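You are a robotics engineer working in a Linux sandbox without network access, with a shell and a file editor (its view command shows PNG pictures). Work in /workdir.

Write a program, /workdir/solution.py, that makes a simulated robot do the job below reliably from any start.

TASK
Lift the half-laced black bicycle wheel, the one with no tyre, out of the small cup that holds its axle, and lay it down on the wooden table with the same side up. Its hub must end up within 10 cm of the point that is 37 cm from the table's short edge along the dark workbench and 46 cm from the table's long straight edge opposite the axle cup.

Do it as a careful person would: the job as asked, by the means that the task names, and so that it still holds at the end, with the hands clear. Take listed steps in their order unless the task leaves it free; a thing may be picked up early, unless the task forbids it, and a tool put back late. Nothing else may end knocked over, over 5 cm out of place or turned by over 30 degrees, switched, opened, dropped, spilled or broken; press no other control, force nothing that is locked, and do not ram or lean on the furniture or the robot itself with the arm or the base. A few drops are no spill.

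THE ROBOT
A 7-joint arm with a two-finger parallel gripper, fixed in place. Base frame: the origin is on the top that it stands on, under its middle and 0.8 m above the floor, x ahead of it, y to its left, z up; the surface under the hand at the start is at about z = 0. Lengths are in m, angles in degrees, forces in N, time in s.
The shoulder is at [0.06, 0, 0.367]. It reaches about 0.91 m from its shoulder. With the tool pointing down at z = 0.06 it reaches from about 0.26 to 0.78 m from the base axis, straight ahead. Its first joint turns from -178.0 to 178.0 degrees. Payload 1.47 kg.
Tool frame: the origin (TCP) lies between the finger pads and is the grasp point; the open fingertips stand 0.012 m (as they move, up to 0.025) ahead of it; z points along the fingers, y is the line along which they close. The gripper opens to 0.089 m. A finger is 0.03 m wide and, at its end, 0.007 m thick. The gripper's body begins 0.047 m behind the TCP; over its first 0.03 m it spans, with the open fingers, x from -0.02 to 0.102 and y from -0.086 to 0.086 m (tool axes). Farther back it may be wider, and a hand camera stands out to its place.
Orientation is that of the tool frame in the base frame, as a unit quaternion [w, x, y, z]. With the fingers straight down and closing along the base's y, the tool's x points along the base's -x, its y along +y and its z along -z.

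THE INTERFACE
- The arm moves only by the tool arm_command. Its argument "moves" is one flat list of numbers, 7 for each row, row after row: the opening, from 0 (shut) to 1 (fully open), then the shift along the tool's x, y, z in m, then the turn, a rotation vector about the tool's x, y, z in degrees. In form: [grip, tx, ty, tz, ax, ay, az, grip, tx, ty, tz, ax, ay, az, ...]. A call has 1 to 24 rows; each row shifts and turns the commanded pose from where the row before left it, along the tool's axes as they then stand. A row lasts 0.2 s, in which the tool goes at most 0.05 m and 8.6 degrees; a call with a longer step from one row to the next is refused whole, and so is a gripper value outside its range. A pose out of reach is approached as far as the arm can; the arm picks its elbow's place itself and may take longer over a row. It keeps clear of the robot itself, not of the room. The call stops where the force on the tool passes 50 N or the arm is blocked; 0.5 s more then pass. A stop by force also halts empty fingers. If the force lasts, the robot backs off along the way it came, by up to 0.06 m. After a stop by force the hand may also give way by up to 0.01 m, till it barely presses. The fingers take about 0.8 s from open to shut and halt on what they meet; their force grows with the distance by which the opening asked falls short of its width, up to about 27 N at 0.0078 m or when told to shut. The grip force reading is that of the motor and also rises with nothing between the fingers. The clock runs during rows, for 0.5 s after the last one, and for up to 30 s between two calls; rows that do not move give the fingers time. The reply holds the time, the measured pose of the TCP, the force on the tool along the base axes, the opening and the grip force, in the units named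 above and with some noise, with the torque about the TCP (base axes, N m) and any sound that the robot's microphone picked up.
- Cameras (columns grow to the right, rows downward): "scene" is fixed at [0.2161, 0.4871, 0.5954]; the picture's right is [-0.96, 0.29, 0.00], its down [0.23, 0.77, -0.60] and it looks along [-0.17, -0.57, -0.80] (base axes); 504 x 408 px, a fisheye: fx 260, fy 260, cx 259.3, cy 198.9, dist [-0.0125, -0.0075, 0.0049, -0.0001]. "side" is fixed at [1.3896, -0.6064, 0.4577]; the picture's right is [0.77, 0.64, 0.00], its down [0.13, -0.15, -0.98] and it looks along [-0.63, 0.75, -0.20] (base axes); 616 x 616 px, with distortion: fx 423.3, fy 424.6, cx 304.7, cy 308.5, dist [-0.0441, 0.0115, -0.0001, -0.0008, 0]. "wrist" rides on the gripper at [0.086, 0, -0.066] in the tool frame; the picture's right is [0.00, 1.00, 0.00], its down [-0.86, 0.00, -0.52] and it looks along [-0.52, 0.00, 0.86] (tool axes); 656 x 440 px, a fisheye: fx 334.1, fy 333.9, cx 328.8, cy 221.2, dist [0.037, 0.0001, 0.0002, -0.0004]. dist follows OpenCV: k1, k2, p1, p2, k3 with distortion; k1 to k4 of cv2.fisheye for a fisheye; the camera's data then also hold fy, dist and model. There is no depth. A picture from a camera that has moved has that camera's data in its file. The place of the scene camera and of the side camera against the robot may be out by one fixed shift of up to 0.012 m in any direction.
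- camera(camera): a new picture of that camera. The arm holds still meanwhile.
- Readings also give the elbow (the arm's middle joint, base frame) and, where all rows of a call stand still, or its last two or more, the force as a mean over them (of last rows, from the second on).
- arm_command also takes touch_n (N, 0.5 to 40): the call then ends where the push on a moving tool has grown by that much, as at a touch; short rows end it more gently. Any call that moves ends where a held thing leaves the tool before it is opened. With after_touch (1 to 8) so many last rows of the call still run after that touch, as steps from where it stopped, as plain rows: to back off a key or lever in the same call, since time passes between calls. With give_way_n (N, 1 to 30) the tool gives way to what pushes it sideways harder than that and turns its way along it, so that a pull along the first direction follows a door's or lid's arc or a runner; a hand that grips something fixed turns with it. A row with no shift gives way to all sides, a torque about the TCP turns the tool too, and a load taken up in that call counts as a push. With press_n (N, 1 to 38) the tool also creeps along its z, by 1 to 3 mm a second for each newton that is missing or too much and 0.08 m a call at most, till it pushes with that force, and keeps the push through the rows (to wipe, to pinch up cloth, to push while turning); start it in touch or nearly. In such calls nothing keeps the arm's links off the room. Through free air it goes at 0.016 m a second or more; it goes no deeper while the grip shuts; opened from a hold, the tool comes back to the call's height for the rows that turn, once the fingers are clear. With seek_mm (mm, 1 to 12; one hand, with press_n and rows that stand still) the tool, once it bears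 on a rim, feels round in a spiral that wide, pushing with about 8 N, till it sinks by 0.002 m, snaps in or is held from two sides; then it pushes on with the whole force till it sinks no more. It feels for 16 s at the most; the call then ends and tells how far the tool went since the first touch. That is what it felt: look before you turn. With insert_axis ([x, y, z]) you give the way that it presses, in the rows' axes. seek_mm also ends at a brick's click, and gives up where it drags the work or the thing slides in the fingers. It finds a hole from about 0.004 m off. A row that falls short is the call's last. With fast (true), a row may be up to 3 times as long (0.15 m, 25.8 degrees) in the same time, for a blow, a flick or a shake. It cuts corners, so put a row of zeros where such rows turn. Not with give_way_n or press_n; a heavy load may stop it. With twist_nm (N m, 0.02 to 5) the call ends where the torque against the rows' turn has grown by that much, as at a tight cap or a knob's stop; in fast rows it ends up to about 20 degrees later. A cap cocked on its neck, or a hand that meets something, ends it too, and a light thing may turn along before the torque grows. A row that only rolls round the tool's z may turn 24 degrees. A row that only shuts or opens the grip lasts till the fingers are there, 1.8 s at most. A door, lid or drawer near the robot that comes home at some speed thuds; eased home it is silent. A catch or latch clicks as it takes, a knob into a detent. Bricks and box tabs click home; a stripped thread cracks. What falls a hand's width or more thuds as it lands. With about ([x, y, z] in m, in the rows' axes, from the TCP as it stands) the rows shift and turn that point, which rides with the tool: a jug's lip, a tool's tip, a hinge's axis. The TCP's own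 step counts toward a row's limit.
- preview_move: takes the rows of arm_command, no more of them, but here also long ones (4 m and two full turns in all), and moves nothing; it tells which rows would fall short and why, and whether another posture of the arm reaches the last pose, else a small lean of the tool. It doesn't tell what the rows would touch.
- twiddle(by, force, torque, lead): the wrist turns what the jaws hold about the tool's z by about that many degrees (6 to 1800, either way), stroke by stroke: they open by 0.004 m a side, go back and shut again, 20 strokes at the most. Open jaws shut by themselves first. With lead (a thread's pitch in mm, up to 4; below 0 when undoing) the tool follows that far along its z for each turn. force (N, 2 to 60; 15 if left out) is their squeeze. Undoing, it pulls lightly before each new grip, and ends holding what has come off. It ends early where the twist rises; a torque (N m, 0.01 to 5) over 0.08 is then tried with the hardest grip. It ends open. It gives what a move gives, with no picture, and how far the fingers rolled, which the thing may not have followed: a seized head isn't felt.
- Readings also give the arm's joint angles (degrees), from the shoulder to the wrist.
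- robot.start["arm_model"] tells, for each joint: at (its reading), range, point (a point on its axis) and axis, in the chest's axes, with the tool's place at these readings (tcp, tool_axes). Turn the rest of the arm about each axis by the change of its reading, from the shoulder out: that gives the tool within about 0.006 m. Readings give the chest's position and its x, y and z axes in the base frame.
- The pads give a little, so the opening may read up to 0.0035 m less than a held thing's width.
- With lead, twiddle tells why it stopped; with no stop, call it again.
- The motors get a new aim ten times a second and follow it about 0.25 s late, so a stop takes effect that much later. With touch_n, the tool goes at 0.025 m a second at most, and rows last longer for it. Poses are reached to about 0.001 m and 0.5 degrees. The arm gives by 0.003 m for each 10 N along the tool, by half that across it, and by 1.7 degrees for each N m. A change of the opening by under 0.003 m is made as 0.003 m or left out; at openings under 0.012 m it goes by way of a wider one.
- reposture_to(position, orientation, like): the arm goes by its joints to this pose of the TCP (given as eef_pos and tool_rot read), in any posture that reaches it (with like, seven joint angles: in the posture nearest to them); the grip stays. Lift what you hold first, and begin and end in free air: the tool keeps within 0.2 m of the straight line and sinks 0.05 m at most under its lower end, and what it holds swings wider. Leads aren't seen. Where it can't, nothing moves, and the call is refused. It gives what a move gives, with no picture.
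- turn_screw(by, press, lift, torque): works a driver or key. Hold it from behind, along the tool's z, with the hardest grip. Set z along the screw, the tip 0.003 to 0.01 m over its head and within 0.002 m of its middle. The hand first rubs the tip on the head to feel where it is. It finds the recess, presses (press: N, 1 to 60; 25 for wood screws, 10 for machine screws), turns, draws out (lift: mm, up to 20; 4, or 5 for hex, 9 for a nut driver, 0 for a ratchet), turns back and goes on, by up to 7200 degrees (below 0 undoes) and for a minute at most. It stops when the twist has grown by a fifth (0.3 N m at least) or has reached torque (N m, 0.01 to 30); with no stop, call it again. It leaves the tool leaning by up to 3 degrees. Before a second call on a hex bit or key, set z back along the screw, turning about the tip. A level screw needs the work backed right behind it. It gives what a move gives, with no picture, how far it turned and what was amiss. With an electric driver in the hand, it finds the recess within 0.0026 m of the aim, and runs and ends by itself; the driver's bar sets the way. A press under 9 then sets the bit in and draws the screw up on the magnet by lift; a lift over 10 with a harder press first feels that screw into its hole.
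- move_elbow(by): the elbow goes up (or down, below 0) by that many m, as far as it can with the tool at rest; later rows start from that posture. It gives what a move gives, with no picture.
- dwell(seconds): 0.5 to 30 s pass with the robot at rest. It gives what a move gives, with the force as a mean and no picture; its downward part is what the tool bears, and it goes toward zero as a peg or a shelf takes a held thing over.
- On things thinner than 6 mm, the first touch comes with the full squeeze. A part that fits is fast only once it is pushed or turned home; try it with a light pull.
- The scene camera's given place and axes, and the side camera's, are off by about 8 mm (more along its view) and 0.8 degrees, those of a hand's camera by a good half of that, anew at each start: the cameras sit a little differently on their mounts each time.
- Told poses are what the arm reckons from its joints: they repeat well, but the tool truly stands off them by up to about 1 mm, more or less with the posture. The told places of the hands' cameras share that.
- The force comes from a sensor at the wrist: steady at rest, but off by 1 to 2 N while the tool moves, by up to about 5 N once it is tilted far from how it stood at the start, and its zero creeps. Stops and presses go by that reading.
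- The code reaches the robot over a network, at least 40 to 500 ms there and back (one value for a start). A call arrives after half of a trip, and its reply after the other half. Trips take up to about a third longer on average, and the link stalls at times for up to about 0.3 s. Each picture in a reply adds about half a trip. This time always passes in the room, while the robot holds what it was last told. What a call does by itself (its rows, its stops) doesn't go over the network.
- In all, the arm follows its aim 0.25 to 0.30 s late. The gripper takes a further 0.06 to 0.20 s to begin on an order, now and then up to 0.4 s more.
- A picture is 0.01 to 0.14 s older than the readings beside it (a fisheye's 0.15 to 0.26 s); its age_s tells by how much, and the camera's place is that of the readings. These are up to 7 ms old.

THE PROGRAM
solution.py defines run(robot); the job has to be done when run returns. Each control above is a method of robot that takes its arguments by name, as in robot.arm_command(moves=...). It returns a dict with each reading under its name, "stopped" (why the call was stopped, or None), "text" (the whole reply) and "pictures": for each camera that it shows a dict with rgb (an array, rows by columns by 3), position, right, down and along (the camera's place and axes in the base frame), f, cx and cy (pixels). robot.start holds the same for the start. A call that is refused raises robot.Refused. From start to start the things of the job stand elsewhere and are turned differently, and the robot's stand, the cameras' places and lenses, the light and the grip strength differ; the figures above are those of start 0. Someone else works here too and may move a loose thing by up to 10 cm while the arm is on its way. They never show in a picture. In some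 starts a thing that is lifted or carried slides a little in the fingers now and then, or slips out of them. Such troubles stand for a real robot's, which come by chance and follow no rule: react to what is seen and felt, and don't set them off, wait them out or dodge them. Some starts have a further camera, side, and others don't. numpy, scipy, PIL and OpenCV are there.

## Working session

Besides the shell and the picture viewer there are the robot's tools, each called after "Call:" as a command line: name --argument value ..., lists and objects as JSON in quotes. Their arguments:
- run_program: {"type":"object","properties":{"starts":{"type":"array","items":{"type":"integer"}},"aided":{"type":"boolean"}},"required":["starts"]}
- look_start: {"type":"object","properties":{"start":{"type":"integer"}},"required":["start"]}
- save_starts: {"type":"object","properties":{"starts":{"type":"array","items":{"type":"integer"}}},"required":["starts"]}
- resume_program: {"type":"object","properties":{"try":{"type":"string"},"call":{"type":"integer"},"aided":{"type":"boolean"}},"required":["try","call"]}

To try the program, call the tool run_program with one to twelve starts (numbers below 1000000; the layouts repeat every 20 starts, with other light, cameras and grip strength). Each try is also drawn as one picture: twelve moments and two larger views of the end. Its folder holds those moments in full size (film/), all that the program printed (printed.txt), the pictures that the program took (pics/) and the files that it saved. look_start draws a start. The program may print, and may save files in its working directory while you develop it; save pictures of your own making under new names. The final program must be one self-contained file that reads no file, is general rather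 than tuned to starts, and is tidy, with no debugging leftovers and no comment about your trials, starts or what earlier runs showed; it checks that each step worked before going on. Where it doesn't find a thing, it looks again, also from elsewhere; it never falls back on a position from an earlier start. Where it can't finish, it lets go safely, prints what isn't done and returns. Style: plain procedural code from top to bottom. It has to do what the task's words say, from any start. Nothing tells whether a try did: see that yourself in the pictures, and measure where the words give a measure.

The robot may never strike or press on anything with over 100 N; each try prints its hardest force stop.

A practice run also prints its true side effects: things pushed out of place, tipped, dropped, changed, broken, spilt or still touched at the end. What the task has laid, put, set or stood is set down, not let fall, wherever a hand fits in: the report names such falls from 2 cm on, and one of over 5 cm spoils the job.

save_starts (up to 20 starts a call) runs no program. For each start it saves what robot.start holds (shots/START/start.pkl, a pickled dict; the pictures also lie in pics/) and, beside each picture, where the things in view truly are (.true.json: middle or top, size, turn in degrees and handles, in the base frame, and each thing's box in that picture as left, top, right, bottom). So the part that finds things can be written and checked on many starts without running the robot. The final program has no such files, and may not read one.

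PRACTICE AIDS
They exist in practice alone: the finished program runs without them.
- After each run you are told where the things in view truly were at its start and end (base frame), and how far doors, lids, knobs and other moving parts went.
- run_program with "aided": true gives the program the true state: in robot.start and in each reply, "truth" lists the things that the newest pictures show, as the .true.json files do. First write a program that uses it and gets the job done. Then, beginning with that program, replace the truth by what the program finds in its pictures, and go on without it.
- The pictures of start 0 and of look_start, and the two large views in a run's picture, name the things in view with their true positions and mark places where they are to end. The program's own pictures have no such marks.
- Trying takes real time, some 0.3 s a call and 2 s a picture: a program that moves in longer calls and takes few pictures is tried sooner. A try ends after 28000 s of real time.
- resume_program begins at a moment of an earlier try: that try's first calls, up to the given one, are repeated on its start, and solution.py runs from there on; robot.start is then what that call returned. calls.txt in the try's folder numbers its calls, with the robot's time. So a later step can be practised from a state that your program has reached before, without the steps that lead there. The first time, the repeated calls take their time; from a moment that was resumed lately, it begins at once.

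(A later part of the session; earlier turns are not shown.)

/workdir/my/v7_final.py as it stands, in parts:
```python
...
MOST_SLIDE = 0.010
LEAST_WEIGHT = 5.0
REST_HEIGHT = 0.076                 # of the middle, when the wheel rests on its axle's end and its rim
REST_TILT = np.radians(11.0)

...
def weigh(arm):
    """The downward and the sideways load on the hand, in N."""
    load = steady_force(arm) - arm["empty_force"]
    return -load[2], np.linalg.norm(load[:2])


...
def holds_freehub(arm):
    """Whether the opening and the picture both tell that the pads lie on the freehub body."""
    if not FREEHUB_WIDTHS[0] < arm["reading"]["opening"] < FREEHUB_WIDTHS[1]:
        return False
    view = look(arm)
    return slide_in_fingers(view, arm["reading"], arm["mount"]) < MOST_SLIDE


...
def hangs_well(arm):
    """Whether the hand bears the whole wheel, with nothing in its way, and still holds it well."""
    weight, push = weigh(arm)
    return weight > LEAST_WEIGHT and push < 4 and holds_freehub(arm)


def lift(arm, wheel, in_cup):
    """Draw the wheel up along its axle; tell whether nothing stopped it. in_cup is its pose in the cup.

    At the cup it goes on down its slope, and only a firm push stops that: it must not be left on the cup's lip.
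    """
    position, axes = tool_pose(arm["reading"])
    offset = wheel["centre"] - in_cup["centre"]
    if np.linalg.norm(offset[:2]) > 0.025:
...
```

```bash
cd /workdir; python - <<'EOF'
s = open('my/dev.py').read()
old = '''    weight, push = weigh(arm)
    return weight > LEAST_WEIGHT and push < 4 and holds_freehub(arm)
'''
new = '''    weight, push = weigh(arm)
    if weight < LEAST_WEIGHT:
        print("The hand no longer bears the whole wheel.")
    elif push > MOST_PUSH:
        print("Something is in the wheel's way.")
    elif not holds_freehub(arm):
        print("The wheel has slid in the fingers.")
    else:
        return True
    return False
'''
assert old in s
s = s.replace(old, new)
s = s.replace("LEAST_WEIGHT = 5.0\n", "LEAST_WEIGHT = 5.0\nMOST_PUSH = 4.0\n")
open('my/dev.py','w').write(s)
EOF
grep -v DBG my/dev.py > solution.py; python -c "import solution"; rm -rf __pycache__; awk 'length>120' solution.py; diff my/v7_final.py solution.py; cp solution.py my/v8_final.py; cp my/dev.py my/v8_dev.py
```

```text
31a32
> MOST_PUSH = 4.0
446c447,455
<     return weight > LEAST_WEIGHT and push < 4 and holds_freehub(arm)
---
>     if weight < LEAST_WEIGHT:
>         print("The hand no longer bears the whole wheel.")
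>     elif push > MOST_PUSH:
>         print("Something is in the wheel's way.")
>     elif not holds_freehub(arm):
>         print("The wheel has slid in the fingers.")
>     else:
>         return True
>     return False
```

Call:
run_program --starts '[845210,845211,845212,845213,845214,845215,845216,845217,845218,845219]'

```text
start 845210: the program ran to its end; ended at 137 s after 83 calls; force stops 0; side effects: none; picture: runs/035_start845210/film.png
truly, at the start (base frame, m): bicycle wheel middle [0.69, 0.15, 0.077], turned -64.0 degrees; lacing table top [0.262, -0.064, 0.0], turned -45.0 degrees
truly, at the end (base frame, m): bicycle wheel middle [0.518, -0.166, 0.074], turned -65.0 degrees; lacing table top [0.262, -0.064, 0.0], turned -45.0 degrees
Done: the wheel lies on the table, its hub 0.7 cm from the goal.

start 845211: the program ran to its end; ended at 139 s after 79 calls; force stops 0; side effects: none; picture: runs/035_start845211/film.png
truly, at the start (base frame, m): bicycle wheel middle [0.69, 0.15, 0.077], turned -64.0 degrees; lacing table top [0.262, -0.064, 0.0], turned -45.0 degrees
truly, at the end (base frame, m): bicycle wheel middle [0.509, -0.164, 0.074], turned -66.0 degrees; lacing table top [0.262, -0.064, 0.0], turned -45.0 degrees
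Done: the wheel lies on the table, its hub 0.5 cm from the goal.

start 845212: the program ran to its end; ended at 119 s after 79 calls; force stops 0; side effects: none; picture: runs/035_start845212/film.png
truly, at the start (base frame, m): bicycle wheel middle [0.655, 0.115, 0.077], turned -64.0 degrees; lacing table top [0.226, -0.099, 0.0], turned -45.0 degrees
truly, at the end (base frame, m): bicycle wheel middle [0.5, -0.189, 0.074], turned -65.0 degrees; lacing table top [0.226, -0.099, 0.0], turned -45.0 degrees
Done: the wheel lies on the table, its hub 2.4 cm from the goal.

start 845213: the program ran to its end; ended at 277 s after 177 calls; force stops 0; side effects: none; picture: runs/035_start845213/film.png
truly, at the start (base frame, m): bicycle wheel middle [0.69, 0.15, 0.077], turned -64.0 degrees; lacing table top [0.262, -0.064, 0.0], turned -45.0 degrees
truly, at the end (base frame, m): bicycle wheel middle [0.51, -0.163, 0.074], turned -64.0 degrees; lacing table top [0.262, -0.064, 0.0], turned -45.0 degrees
The hand no longer bears the whole wheel.
The wheel has not been laid at its place yet.
The hand no longer bears the whole wheel.
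The wheel has not been laid at its place yet.
Done: the wheel lies on the table, its hub 0.3 cm from the goal.

start 845214: the program ran to its end; ended at 125 s after 83 calls; force stops 0; side effects: none; picture: runs/035_start845214/film.png
truly, at the start (base frame, m): bicycle wheel middle [0.69, 0.079, 0.077], turned -64.0 degrees; lacing table top [0.262, -0.134, 0.0], turned -45.0 degrees; nipple dish middle [0.163, 0.177, 0.011], turned -45.0 degrees; bottle cap middle [0.092, 0.276, 0.089], turned -45.0 degrees
truly, at the end (base frame, m): bicycle wheel middle [0.512, -0.233, 0.074], turned -65.0 degrees; lacing table top [0.262, -0.134, 0.0], turned -45.0 degrees
Done: the wheel lies on the table, its hub 0.1 cm from the goal.

start 845215: the program ran to its end; ended at 138 s after 79 calls; force stops 0; side effects: none; picture: runs/035_start845215/film.png
truly, at the start (base frame, m): bicycle wheel middle [0.619, 0.15, 0.077], turned -64.0 degrees; lacing table top [0.191, -0.064, 0.0], turned -45.0 degrees; spoke key middle [0.484, -0.584, 0.004], turned -45.0 degrees
truly, at the end (base frame, m): bicycle wheel middle [0.487, -0.154, 0.074], turned -64.0 degrees; lacing table top [0.191, -0.064, 0.0], turned -45.0 degrees
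Done: the wheel lies on the table, its hub 4.6 cm from the goal.

start 845216: the program ran to its end; ended at 139 s after 79 calls; force stops 0; side effects: none; picture: runs/035_start845216/film.png
truly, at the start (base frame, m): bicycle wheel middle [0.69, 0.221, 0.077], turned -64.0 degrees; lacing table top [0.262, 0.007, 0.0], turned -45.0 degrees
truly, at the end (base frame, m): bicycle wheel middle [0.511, -0.102, 0.074], turned -69.0 degrees; lacing table top [0.262, 0.007, 0.0], turned -45.0 degrees
Done: the wheel lies on the table, its hub 1.2 cm from the goal.

start 845217: the program ran to its end; ended at 130 s after 79 calls; force stops 0; side effects: none; picture: runs/035_start845217/film.png
truly, at the start (base frame, m): bicycle wheel middle [0.69, 0.079, 0.077], turned -64.0 degrees; lacing table top [0.262, -0.134, 0.0], turned -45.0 degrees; spoke box lid middle [0.171, 0.397, 0.058], turned to 115.0 degrees (shut 0.0, open 150.0); bottle cap middle [0.092, 0.276, 0.089], turned -45.0 degrees; spoke box middle [0.145, 0.371, 0.015], turned -45.0 degrees; spare spoke middle [0.155, 0.382, 0.005], turned -139.0 degrees; nipple dish middle [0.163, 0.177, 0.011], turned -45.0 degrees; spare spoke middle [0.148, 0.375, 0.005], turned -139.0 degrees; spare spoke middle [0.141, 0.368, 0.005], turned -139.0 degrees; spare spoke middle [0.134, 0.361, 0.005], turned -139.0 degrees; oil bottle middle [0.092, 0.276, 0.047], turned -45.0 degrees
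truly, at the end (base frame, m): bicycle wheel middle [0.512, -0.234, 0.074], turned -65.0 degrees; lacing table top [0.262, -0.134, 0.0], turned -45.0 degrees
truly, parts that move: spoke box lid turns from 0 (shut) to 150 (open) degrees: 115 at the start, 115 to 115 on the way, 115 at the end
Done: the wheel lies on the table, its hub 0.2 cm from the goal.

start 845218: the program ran to its end; ended at 127 s after 79 calls; force stops 0; side effects: none; picture: runs/035_start845218/film.png
truly, at the start (base frame, m): bicycle wheel middle [0.761, 0.15, 0.077], turned -64.0 degrees; lacing table top [0.332, -0.064, 0.0], turned -45.0 degrees; nipple dish middle [0.233, 0.248, 0.011], turned -45.0 degrees; bottle cap middle [0.162, 0.347, 0.089], turned -45.0 degrees; oil bottle middle [0.162, 0.347, 0.047], turned -45.0 degrees; spoke box lid middle [0.241, 0.468, 0.058], turned to 115.0 degrees (shut 0.0, open 150.0)
truly, at the end (base frame, m): bicycle wheel middle [0.584, -0.161, 0.074], turned -65.0 degrees; lacing table top [0.332, -0.064, 0.0], turned -45.0 degrees
truly, parts that move: spoke box lid turns from 0 (shut) to 150 (open) degrees: 115 at the start, 115 to 115 on the way, 115 at the end
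Done: the wheel lies on the table, its hub 0.2 cm from the goal.

start 845219: the program ran to its end; ended at 198 s after 122 calls; force stops 0; side effects: none; picture: runs/035_start845219/film.png
truly, at the start (base frame, m): bicycle wheel middle [0.725, 0.115, 0.077], turned -64.0 degrees; lacing table top [0.297, -0.099, 0.0], turned -45.0 degrees; nipple dish middle [0.198, 0.212, 0.011], turned -45.0 degrees; bottle cap middle [0.127, 0.311, 0.089], turned -45.0 degrees; oil bottle middle [0.127, 0.311, 0.047], turned -45.0 degrees; spoke box lid middle [0.206, 0.433, 0.058], turned to 115.0 degrees (shut 0.0, open 150.0); spoke box middle [0.18, 0.407, 0.015], turned -45.0 degrees; spare spoke middle [0.17, 0.396, 0.005], turned -139.0 degrees; spare spoke middle [0.177, 0.403, 0.005], turned -139.0 degrees
truly, at the end (base frame, m): bicycle wheel middle [0.551, -0.201, 0.074], turned -64.0 degrees; lacing table top [0.297, -0.099, 0.0], turned -45.0 degrees
truly, parts that move: spoke box lid turns from 0 (shut) to 150 (open) degrees: 115 at the start, 115 to 115 on the way, 115 at the end
The wheel has not been laid at its place yet.
Done: the wheel lies on the table, its hub 0.1 cm from the goal.
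```

```bash
cd /workdir; cmp solution.py my/v8_final.py && echo same; cat runs/035_start845219/calls.txt | awk 'NR>=24 && NR<=60' | tr '\n' ';'
```

```text
same
24 41.3 s arm_command;25 42.5 s dwell;26 44.5 s arm_command;27 45.7 s dwell;28 45.9 s camera;29 47.8 s arm_command;30 49.2 s dwell;31 50.4 s dwell;32 50.6 s camera;33 53.9 s arm_command;34 55.1 s dwell;35 56.3 s dwell;36 57.5 s arm_command;37 58.4 s arm_command;38 60.1 s arm_command;39 62.8 s dwell;40 64.0 s dwell;41 65.6 s arm_command;42 67.6 s arm_command;43 69.2 s arm_command;44 70.4 s arm_command;45 73.2 s reposture_to;46 74.4 s dwell;47 74.6 s camera;48 78.1 s arm_command;49 79.3 s dwell;50 79.4 s camera;51 82.1 s arm_command;52 83.3 s dwell;53 83.5 s camera;54 87.6 s arm_command;55 88.8 s dwell;56 89.0 s camera;57 93.3 s arm_command;58 96.7 s arm_command;59 97.8 s dwell;60 98.0 s camera;
```

Call:
run_program --starts '[291760,291761,291762,291763,291764,291765,291766,291767,291768,291769]'

```text
start 291760: the program ran to its end; ended at 130 s after 79 calls; force stops 0; side effects: none; picture: runs/036_start291760/film.png
truly, at the start (base frame, m): bicycle wheel middle [0.69, 0.15, 0.077], turned -64.0 degrees; lacing table top [0.262, -0.064, 0.0], turned -45.0 degrees
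truly, at the end (base frame, m): bicycle wheel middle [0.512, -0.16, 0.074], turned -65.0 degrees; lacing table top [0.262, -0.064, 0.0], turned -45.0 degrees
Done: the wheel lies on the table, its hub 0.1 cm from the goal.

start 291761: the program ran to its end; ended at 123 s after 79 calls; force stops 0; side effects: none; picture: runs/036_start291761/film.png
truly, at the start (base frame, m): bicycle wheel middle [0.69, 0.15, 0.077], turned -64.0 degrees; lacing table top [0.262, -0.064, 0.0], turned -45.0 degrees
truly, at the end (base frame, m): bicycle wheel middle [0.518, -0.165, 0.074], turned -65.0 degrees; lacing table top [0.262, -0.064, 0.0], turned -45.0 degrees
Done: the wheel lies on the table, its hub 0.7 cm from the goal.

start 291762: the program ran to its end; ended at 122 s after 83 calls; force stops 0; side effects: none; picture: runs/036_start291762/film.png
truly, at the start (base frame, m): bicycle wheel middle [0.655, 0.185, 0.077], turned -64.0 degrees; lacing table top [0.226, -0.028, 0.0], turned -45.0 degrees
truly, at the end (base frame, m): bicycle wheel middle [0.5, -0.119, 0.074], turned -65.0 degrees; lacing table top [0.226, -0.028, 0.0], turned -45.0 degrees
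Done: the wheel lies on the table, its hub 2.4 cm from the goal.

start 291763: the program ran to its end; ended at 131 s after 81 calls; force stops 0; side effects: none; picture: runs/036_start291763/film.png
truly, at the start (base frame, m): bicycle wheel middle [0.69, 0.15, 0.077], turned -64.0 degrees; lacing table top [0.262, -0.064, 0.0], turned -45.0 degrees
truly, at the end (base frame, m): bicycle wheel middle [0.508, -0.163, 0.074], turned -65.0 degrees; lacing table top [0.262, -0.064, 0.0], turned -45.0 degrees
Done: the wheel lies on the table, its hub 0.1 cm from the goal.

start 291764: the program ran to its end; ended at 130 s after 79 calls; force stops 0; side effects: none; picture: runs/036_start291764/film.png
truly, at the start (base frame, m): bicycle wheel middle [0.655, 0.115, 0.077], turned -64.0 degrees; lacing table top [0.226, -0.099, 0.0], turned -45.0 degrees; spoke key middle [0.568, -0.571, 0.004], turned -45.0 degrees
truly, at the end (base frame, m): bicycle wheel middle [0.495, -0.197, 0.074], turned -70.0 degrees; lacing table top [0.226, -0.099, 0.0], turned -45.0 degrees
Done: the wheel lies on the table, its hub 1.8 cm from the goal.

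start 291765: the program ran to its end; ended at 301 s after 163 calls; force stops 0; side effects: none; picture: runs/036_start291765/film.png
truly, at the start (base frame, m): bicycle wheel middle [0.69, 0.15, 0.077], turned -64.0 degrees; lacing table top [0.262, -0.064, 0.0], turned -45.0 degrees; nipple dish middle [0.163, 0.248, 0.011], turned -45.0 degrees; bottle cap middle [0.092, 0.347, 0.089], turned -45.0 degrees
truly, at the end (base frame, m): bicycle wheel middle [0.506, -0.166, 0.074], turned -68.0 degrees; lacing table top [0.262, -0.064, 0.0], turned -45.0 degrees
The wheel has not been laid at its place yet.
The hand no longer bears the whole wheel.
The wheel has not been laid at its place yet.
Done: the wheel lies on the table, its hub 0.8 cm from the goal.

start 291766: the program ran to its end; ended at 122 s after 83 calls; force stops 0; side effects: none; picture: runs/036_start291766/film.png
truly, at the start (base frame, m): bicycle wheel middle [0.725, 0.115, 0.077], turned -64.0 degrees; lacing table top [0.297, -0.099, 0.0], turned -45.0 degrees
truly, at the end (base frame, m): bicycle wheel middle [0.549, -0.198, 0.074], turned -65.0 degrees; lacing table top [0.297, -0.099, 0.0], turned -45.0 degrees
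Done: the wheel lies on the table, its hub 0.3 cm from the goal.

start 291767: the program ran to its end; ended at 131 s after 79 calls; force stops 0; side effects: none; picture: runs/036_start291767/film.png
truly, at the start (base frame, m): bicycle wheel middle [0.619, 0.15, 0.077], turned -64.0 degrees; lacing table top [0.191, -0.064, 0.0], turned -45.0 degrees
truly, at the end (base frame, m): bicycle wheel middle [0.486, -0.152, 0.074], turned -65.0 degrees; lacing table top [0.191, -0.064, 0.0], turned -45.0 degrees
Done: the wheel lies on the table, its hub 4.6 cm from the goal.

start 291768: the program ran to its end; ended at 221 s after 124 calls; force stops 0; side effects: none; picture: runs/036_start291768/film.png
truly, at the start (base frame, m): bicycle wheel middle [0.655, 0.185, 0.077], turned -64.0 degrees; lacing table top [0.226, -0.028, 0.0], turned -45.0 degrees
truly, at the end (base frame, m): bicycle wheel middle [0.501, -0.118, 0.074], turned -65.0 degrees; lacing table top [0.226, -0.028, 0.0], turned -45.0 degrees
The hand no longer bears the whole wheel.
The wheel has not been laid at its place yet.
Done: the wheel lies on the table, its hub 2.5 cm from the goal.

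start 291769: the program ran to its end; ended at 140 s after 83 calls; force stops 0; side effects: none; picture: runs/036_start291769/film.png
truly, at the start (base frame, m): bicycle wheel middle [0.619, 0.15, 0.077], turned -64.0 degrees; lacing table top [0.191, -0.064, 0.0], turned -45.0 degrees
truly, at the end (base frame, m): bicycle wheel middle [0.495, -0.16, 0.074], turned -65.0 degrees; lacing table top [0.191, -0.064, 0.0], turned -45.0 degrees
Done: the wheel lies on the table, its hub 5.3 cm from the goal.
```

```bash
cd /workdir; awk 'NR>=24 && NR<=44' runs/036_start291765/calls.txt | tr '\n' ';'; echo
python - <<'EOF'
import numpy as np
rows = [(845210,.518,-.166,.262,-.064),(845211,.509,-.164,.262,-.064),(845212,.5,-.189,.226,-.099),(845213,.51,-.163,.262,-.064),(845214,.512,-.233,.262,-.134),(845215,.487,-.154,.191,-.064),(845216,.511,-.102,.262,.007),(845217,.512,-.234,.262,-.134),(845218,.584,-.161,.332,-.064),(845219,.551,-.201,.297,-.099),
(291760,.512,-.16,.262,-.064),(291761,.518,-.165,.262,-.064),(291762,.5,-.119,.226,-.028),(291763,.508,-.163,.262,-.064),(291764,.495,-.197,.226,-.099),(291765,.506,-.166,.262,-.064),(291766,.549,-.198,.297,-.099),(291767,.486,-.152,.191,-.064),(291768,.501,-.118,.226,-.028),(291769,.495,-.16,.191,-.064)]
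print([(s, round(100*np.hypot(x-tx-.2475, y-ty+.106),1)) for s,x,y,tx,ty in rows])
EOF
cat > solution.py <<'EOF'
def run(robot):
    s = robot.start
    print({k: s.get(k) for k in ("stopped", "eef_pos", "force", "opening", "sound")})
EOF
```

```text
24 48.4 s arm_command;25 49.8 s dwell;26 51.8 s arm_command;27 53.2 s dwell;28 53.6 s camera;29 55.9 s arm_command;30 57.3 s dwell;31 58.7 s dwell;32 59.1 s camera;33 62.8 s arm_command;34 64.2 s dwell;35 65.6 s dwell;36 66.9 s arm_command;37 68.1 s arm_command;38 70.5 s arm_command;39 73.4 s dwell;40 74.8 s dwell;41 76.9 s arm_command;42 79.3 s arm_command;43 81.1 s arm_command;44 82.4 s arm_command;
[(845210, np.float64(0.9)), (845211, np.float64(0.6)), (845212, np.float64(3.1)), (845213, np.float64(0.7)), (845214, np.float64(0.7)), (845215, np.float64(5.1)), (845216, np.float64(0.3)), (845217, np.float64(0.6)), (845218, np.float64(1.0)), (845219, np.float64(0.8)), (291760, np.float64(1.0)), (291761, np.float64(1.0)), (291762, np.float64(3.0)), (291763, np.float64(0.7)), (291764, np.float64(2.3)), (291765, np.float64(0.5)), (291766, np.float64(0.8)), (291767, np.float64(5.1)), (291768, np.float64(3.2)), (291769, np.float64(5.7))]
```

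Call:
resume_program --try "035_start845219" --call 33

```text
start 845219: the program ran to its end; ended at 54 s after 0 calls; force stops 0; side effects: wheel is still touched; picture: runs/037_start845219/film.png
truly, at the start (base frame, m): bicycle wheel middle [0.725, 0.115, 0.077], turned -64.0 degrees; lacing table top [0.297, -0.099, 0.0], turned -45.0 degrees; nipple dish middle [0.198, 0.212, 0.011], turned -45.0 degrees; bottle cap middle [0.127, 0.311, 0.089], turned -45.0 degrees; oil bottle middle [0.127, 0.311, 0.047], turned -45.0 degrees; spoke box lid middle [0.206, 0.433, 0.058], turned to 115.0 degrees (shut 0.0, open 150.0); spoke box middle [0.18, 0.407, 0.015], turned -45.0 degrees; spare spoke middle [0.17, 0.396, 0.005], turned -139.0 degrees; spare spoke middle [0.177, 0.403, 0.005], turned -139.0 degrees
truly, at the end (base frame, m): bicycle wheel middle [0.695, 0.086, 0.074], turned -64.0 degrees; lacing table top [0.297, -0.099, 0.0], turned -45.0 degrees
truly, parts that move: spoke box lid turns from 0 (shut) to 150 (open) degrees: 115 at the start, 115 to 115 on the way, 115 at the end
{'stopped': 'stopped in row 10: the held thing left the tool; the commanded pose is now the measured one', 'eef_pos': [0.6853, 0.075, 0.1586], 'force': [-0.2, 0.5, -1.0], 'opening': 0.0185, 'sound': None}
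```

View /workdir/runs/036_start291769/film.png

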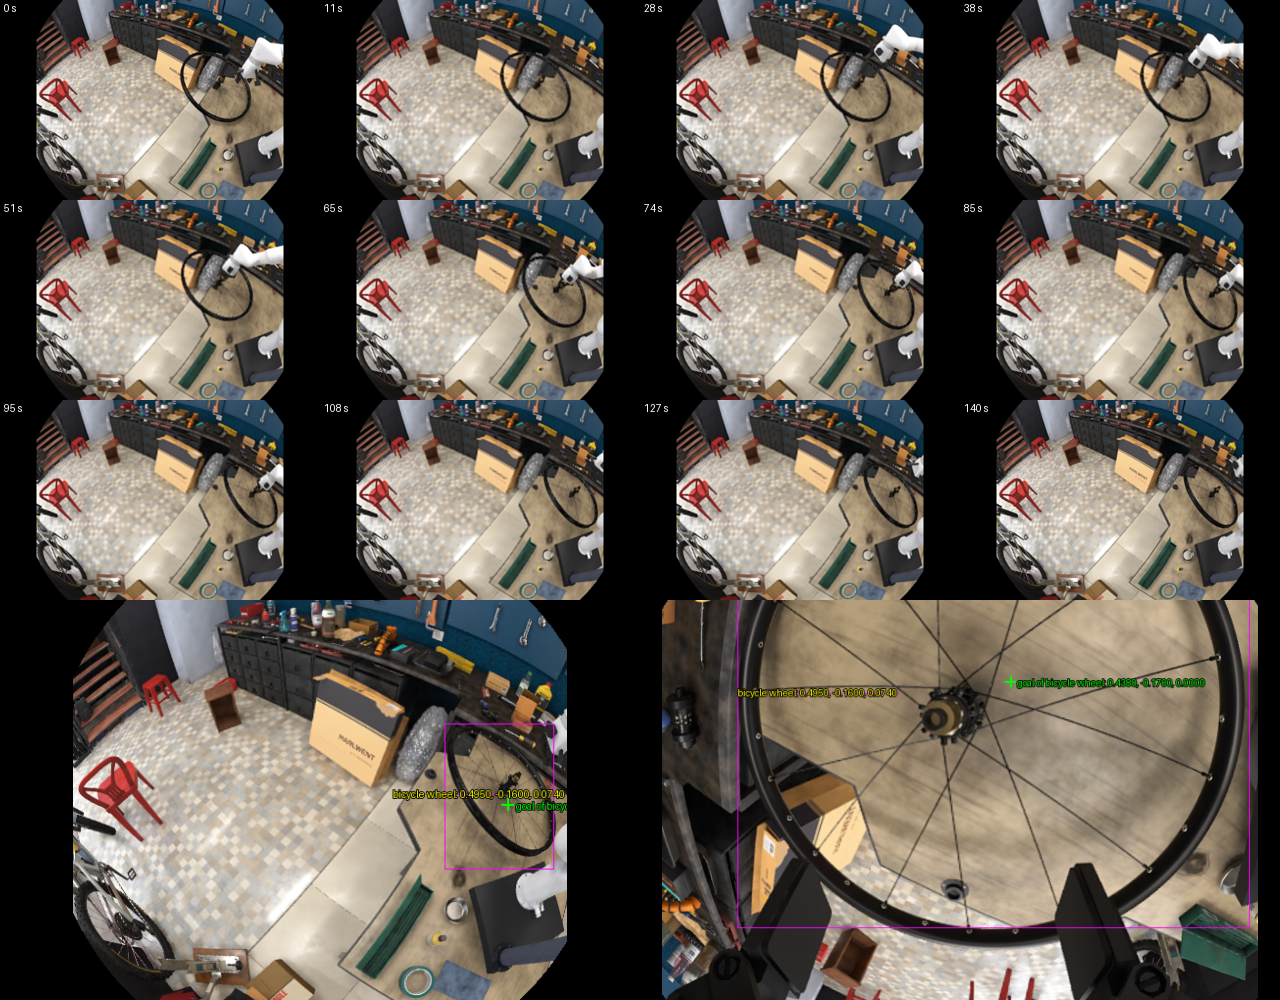

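Call:
resume_program --try "036_start291765" --call 33

```text
start 291765: the program ran to its end; ended at 63 s after 0 calls; force stops 0; side effects: wheel is still touched; picture: runs/038_start291765/film.png
truly, at the start (base frame, m): bicycle wheel middle [0.69, 0.15, 0.077], turned -64.0 degrees; lacing table top [0.262, -0.064, 0.0], turned -45.0 degrees; nipple dish middle [0.163, 0.248, 0.011], turned -45.0 degrees; bottle cap middle [0.092, 0.347, 0.089], turned -45.0 degrees
truly, at the end (base frame, m): bicycle wheel middle [0.664, 0.119, 0.074], turned -64.0 degrees; lacing table top [0.262, -0.064, 0.0], turned -45.0 degrees
{'stopped': 'stopped in row 10: the held thing left the tool; the commanded pose is now the measured one', 'eef_pos': [0.6509, 0.1094, 0.1575], 'force': [0.4, 0.1, -0.9], 'opening': 0.0187, 'sound': None}
```

```bash
cd /workdir; cp my/v8_final.py solution.py; cmp solution.py runs/036_start291769/solution.py && echo "identical to the tried file"; python -c "import solution"; rm -rf __pycache__; grep -c "DBG\|truth\|open(" solution.py; sed -n '1,55p;/^def hangs_well/,$p' solution.py
```

```text
identical to the tried file
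0
"""Lift the bicycle wheel out of its axle cup and lay it on the table, same side up.

The wrist camera finds the rim and the table's edges. The hand takes the hub by
its brass freehub body, carries the wheel low over the table and sets it down by feel.
"""
import cv2
import numpy as np
from scipy.ndimage import map_coordinates, maximum_filter
from scipy.optimize import least_squares
from scipy.spatial.transform import Rotation

UP = np.array([0.0, 0.0, 1.0])
OPEN, SHUT = 1.0, 0.0

# The task.
FROM_SHORT_EDGE = 0.37
FROM_LONG_EDGE = 0.46
ACCEPTED_MISS = 0.07                # the task allows 0.10; the rest is left for measuring errors
ATTEMPTS = 15

# The wheel. Lengths along the axle count upward from the middle of the rim.
RIM_OUTER = 0.3175
RIM_MID = 0.308
RIM_SECTION = np.array([[RIM_OUTER, 0.0143], [0.3035, 0.0143], [0.2985, 0.005],
                        [0.2985, -0.005], [0.3035, -0.0143], [RIM_OUTER, -0.0143]])
AXLE_END = 0.074
GRASP_POINT = 0.061                 # just over the freehub body; the fingertips then stay clear of the flange
FREEHUB_RADIUS = 0.0165
FREEHUB_WIDTHS = (0.028, 0.039)     # openings that the gripper may read on it
MOST_SLIDE = 0.010
LEAST_WEIGHT = 5.0
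MOST_PUSH = 4.0
REST_HEIGHT = 0.076                 # of the middle, when the wheel rests on its axle's end and its rim
REST_TILT = np.radians(11.0)

# Carrying.
CUP_LIFT = 0.022                    # takes the axle's end over the cup's lip
PAST_CUP = 0.05
CARRY_LIFT = 0.012                  # so low that a wheel that slips stays between the fingers
CARRY_TILT = np.radians(9.5)        # the axle's end is lowest; a wheel that lands on its rim first rocks over

# The robot.
SHOULDER = np.array([0.06, 0.0, 0.0])
BASE_PLATE = np.array([[-0.20, -0.135], [0.145, 0.25]])
CAMERA_TILT = np.radians(31.0)
MOUNT_SPREAD = np.array([0.002, 0.002, 0.003, 0.004, 0.004, 0.004])
FULL_OPENING = 0.089
SURVEY_POSES = [[(-60, 0.48), (-20, 0.48), (20, 0.48)],         # bearing in degrees, reach
                [(40, 0.40), (0, 0.60), (-40, 0.58), (-90, 0.42)]]

# The top-down map of the table.
CELL = 0.005
MAP_ORIGIN = np.array([-0.5, -1.0, 0.0])
MAP_POINTS = MAP_ORIGIN + CELL * np.stack(np.meshgrid(np.arange(400), np.arange(400), [0]), -1)[:, :, 0]

def hangs_well(arm):
    """Whether the hand bears the whole wheel, with nothing in its way, and still holds it well."""
    weight, push = weigh(arm)
    if weight < LEAST_WEIGHT:
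        print("The hand no longer bears the whole wheel.")
    elif push > MOST_PUSH:
        print("Something is in the wheel's way.")
    elif not holds_freehub(arm):
        print("The wheel has slid in the fingers.")
    else:
        return True
    return False


def lift(arm, wheel, in_cup):
    """Draw the wheel up along its axle; tell whether nothing stopped it. in_cup is its pose in the cup.

    At the cup it goes on down its slope, and only a firm push stops that: it must not be left on the cup's lip.
    """
    position, axes = tool_pose(arm["reading"])
    offset = wheel["centre"] - in_cup["centre"]
    if np.linalg.norm(offset[:2]) > 0.025:
        return move(arm, position + CARRY_LIFT * wheel["axis"], step=0.005)
    axis, downhill = (leaning(bearing(in_cup["axis"]), CARRY_TILT + angle) for angle in (0, np.pi / 2))
    top = position + (CUP_LIFT - offset[2]) * wheel["axis"] + (GRASP_POINT + AXLE_END) * (axis - wheel["axis"])
    if not move(arm, top, tool_axes(-axis, axes[:, 0]), step=0.005, degrees=0.8) or not hangs_well(arm):
        return False
    return move(arm, top + PAST_CUP * downhill, step=0.005, touch_n=18)


def carry(arm, spot, lean):
    """Give the wheel its lean and bring it low over the table to the spot, for as long as it hangs well."""
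    axis = leaning(lean, CARRY_TILT)
    end = spot + REST_HEIGHT * UP + (GRASP_POINT + CARRY_LIFT) * axis
    end_axes = tool_axes(-axis, tool_pose(arm["reading"])[1][:, 0])
    for _ in range(15):
        position, axes = tool_pose(arm["reading"])
        distance = np.linalg.norm(end - position)
        if distance < 0.005 or not hangs_well(arm):
            return
        swing = axis + axes[:, 2]
        if np.linalg.norm(swing) > np.radians(3):
            target = position + (GRASP_POINT + AXLE_END) * swing
        else:
            target = np.append((position + min(1.0, 0.115 / distance) * (end - position))[:2], end[2])
        move(arm, target, end_axes, step=0.005, degrees=0.8, touch_n=6)


def grips_something(arm):
    return arm["grip"] == SHUT and arm["reading"]["opening"] > 0.005


def unload(arm):
    """Creep down or up till the hand neither bears the wheel nor presses on it; tell whether it came to that."""
    for _ in range(20):
        weight, _ = weigh(arm)
        if -1.5 < weight < 1.0:
            return True
        move(arm, tool_pose(arm["reading"])[0] - (0.0004 * np.sign(weight) + 0.00025 * weight) * UP)
    return False


def set_down(arm):
    """Lower the wheel along its axle till the table bears it; tell whether it was held all the way down."""
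    if not grips_something(arm):
        return False
    hanging = weigh(arm)[0] > LEAST_WEIGHT
    if hanging:
        position, axes = tool_pose(arm["reading"])
        way = position[2] - (REST_HEIGHT + GRASP_POINT - 0.012)
        move(arm, position + way * axes[:, 2], step=0.002, touch_n=4)
    if not unload(arm):
        raise RuntimeError("the table did not take the wheel's weight")
    return hanging and arm["reading"]["opening"] > FREEHUB_WIDTHS[0]


def let_go(arm):
    """Open and draw back along the axle.

    The wheel nearly balances on its axle's end, so the loosened fingers first ease it onto its rim.
    """
    if grips_something(arm):
        opening = arm["reading"]["opening"]
        on_top_edge = opening > FREEHUB_WIDTHS[0] and not holds_freehub(arm)
        set_grip(arm, min(OPEN, (opening + 0.005) / FULL_OPENING))
        if not on_top_edge:             # the fingertips may stand on the flange or on top of the freehub body
            send(arm, [[0, 0, -0.005, 0, 0, 0]])
        position, axes = tool_pose(arm["reading"])
        downhill = -np.sign(axes[2, 1]) * axes[:, 1]
        move(arm, position + 0.015 * downhill, step=0.001, touch_n=3)
        arm["reading"] = arm["robot"].dwell(seconds=2)
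        unload(arm)
    set_grip(arm, OPEN)
    position, axes = tool_pose(arm["reading"])
    if arm["reading"]["opening"] < 0.08 or not move(arm, position - 0.06 * axes[:, 2], step=0.01):
        raise RuntimeError("the hand did not come free of the wheel")
    rise(arm, 0.35)


def lies_at(wheel, goal):
    """Whether the wheel rests on its axle's end and its rim, with the hub near the goal."""
    return (np.linalg.norm((wheel["centre"] - goal)[:2]) < ACCEPTED_MISS
            and abs(wheel["centre"][2] - REST_HEIGHT) < 0.01
            and abs(np.arccos(wheel["axis"][2]) - REST_TILT) < np.radians(3))


def move_wheel(arm):
    """Do the job; give the hub's measured distance from the goal."""
    wheel, views = find_wheel(arm, calibrate=True)
    in_cup = wheel
    table = find_table(views, in_cup["centre"], arm["mount"])
    if table is None:
        views += survey(arm, SURVEY_POSES[1])
        table = find_table(views, in_cup["centre"], arm["mount"])
    if table is None:
        raise RuntimeError("the table's edges were not found")
    spot = choose_spot(table)
    lean = choose_lean(views, table, spot, arm["mount"])

    for _ in range(ATTEMPTS):
        if grasp(arm, wheel, lean) and lift(arm, wheel, in_cup):
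            carry(arm, spot, lean)
        laid = set_down(arm)
        let_go(arm)
        wheel, _ = find_wheel(arm)
        if laid and lies_at(wheel, table["goal"]):
            return np.linalg.norm((wheel["centre"] - table["goal"])[:2])
        print("The wheel has not been laid at its place yet.")
    raise RuntimeError(f"{ATTEMPTS} attempts did not bring it there")


def run(robot):
    arm = {"robot": robot, "reading": robot.start, "grip": OPEN, "mount": np.zeros(6), "empty_force": np.zeros(3)}
    try:
        miss = move_wheel(arm)
        print(f"Done: the wheel lies on the table, its hub {100 * miss:.1f} cm from the goal.")
        return
    except (RuntimeError, robot.Refused) as trouble:
        print(f"Not done: the wheel is not known to lie at its place, because {trouble}.")
    try:
        set_down(arm)
        let_go(arm)
    except (RuntimeError, robot.Refused) as trouble:
        print(f"The hand may not be clear, because {trouble}.")
```

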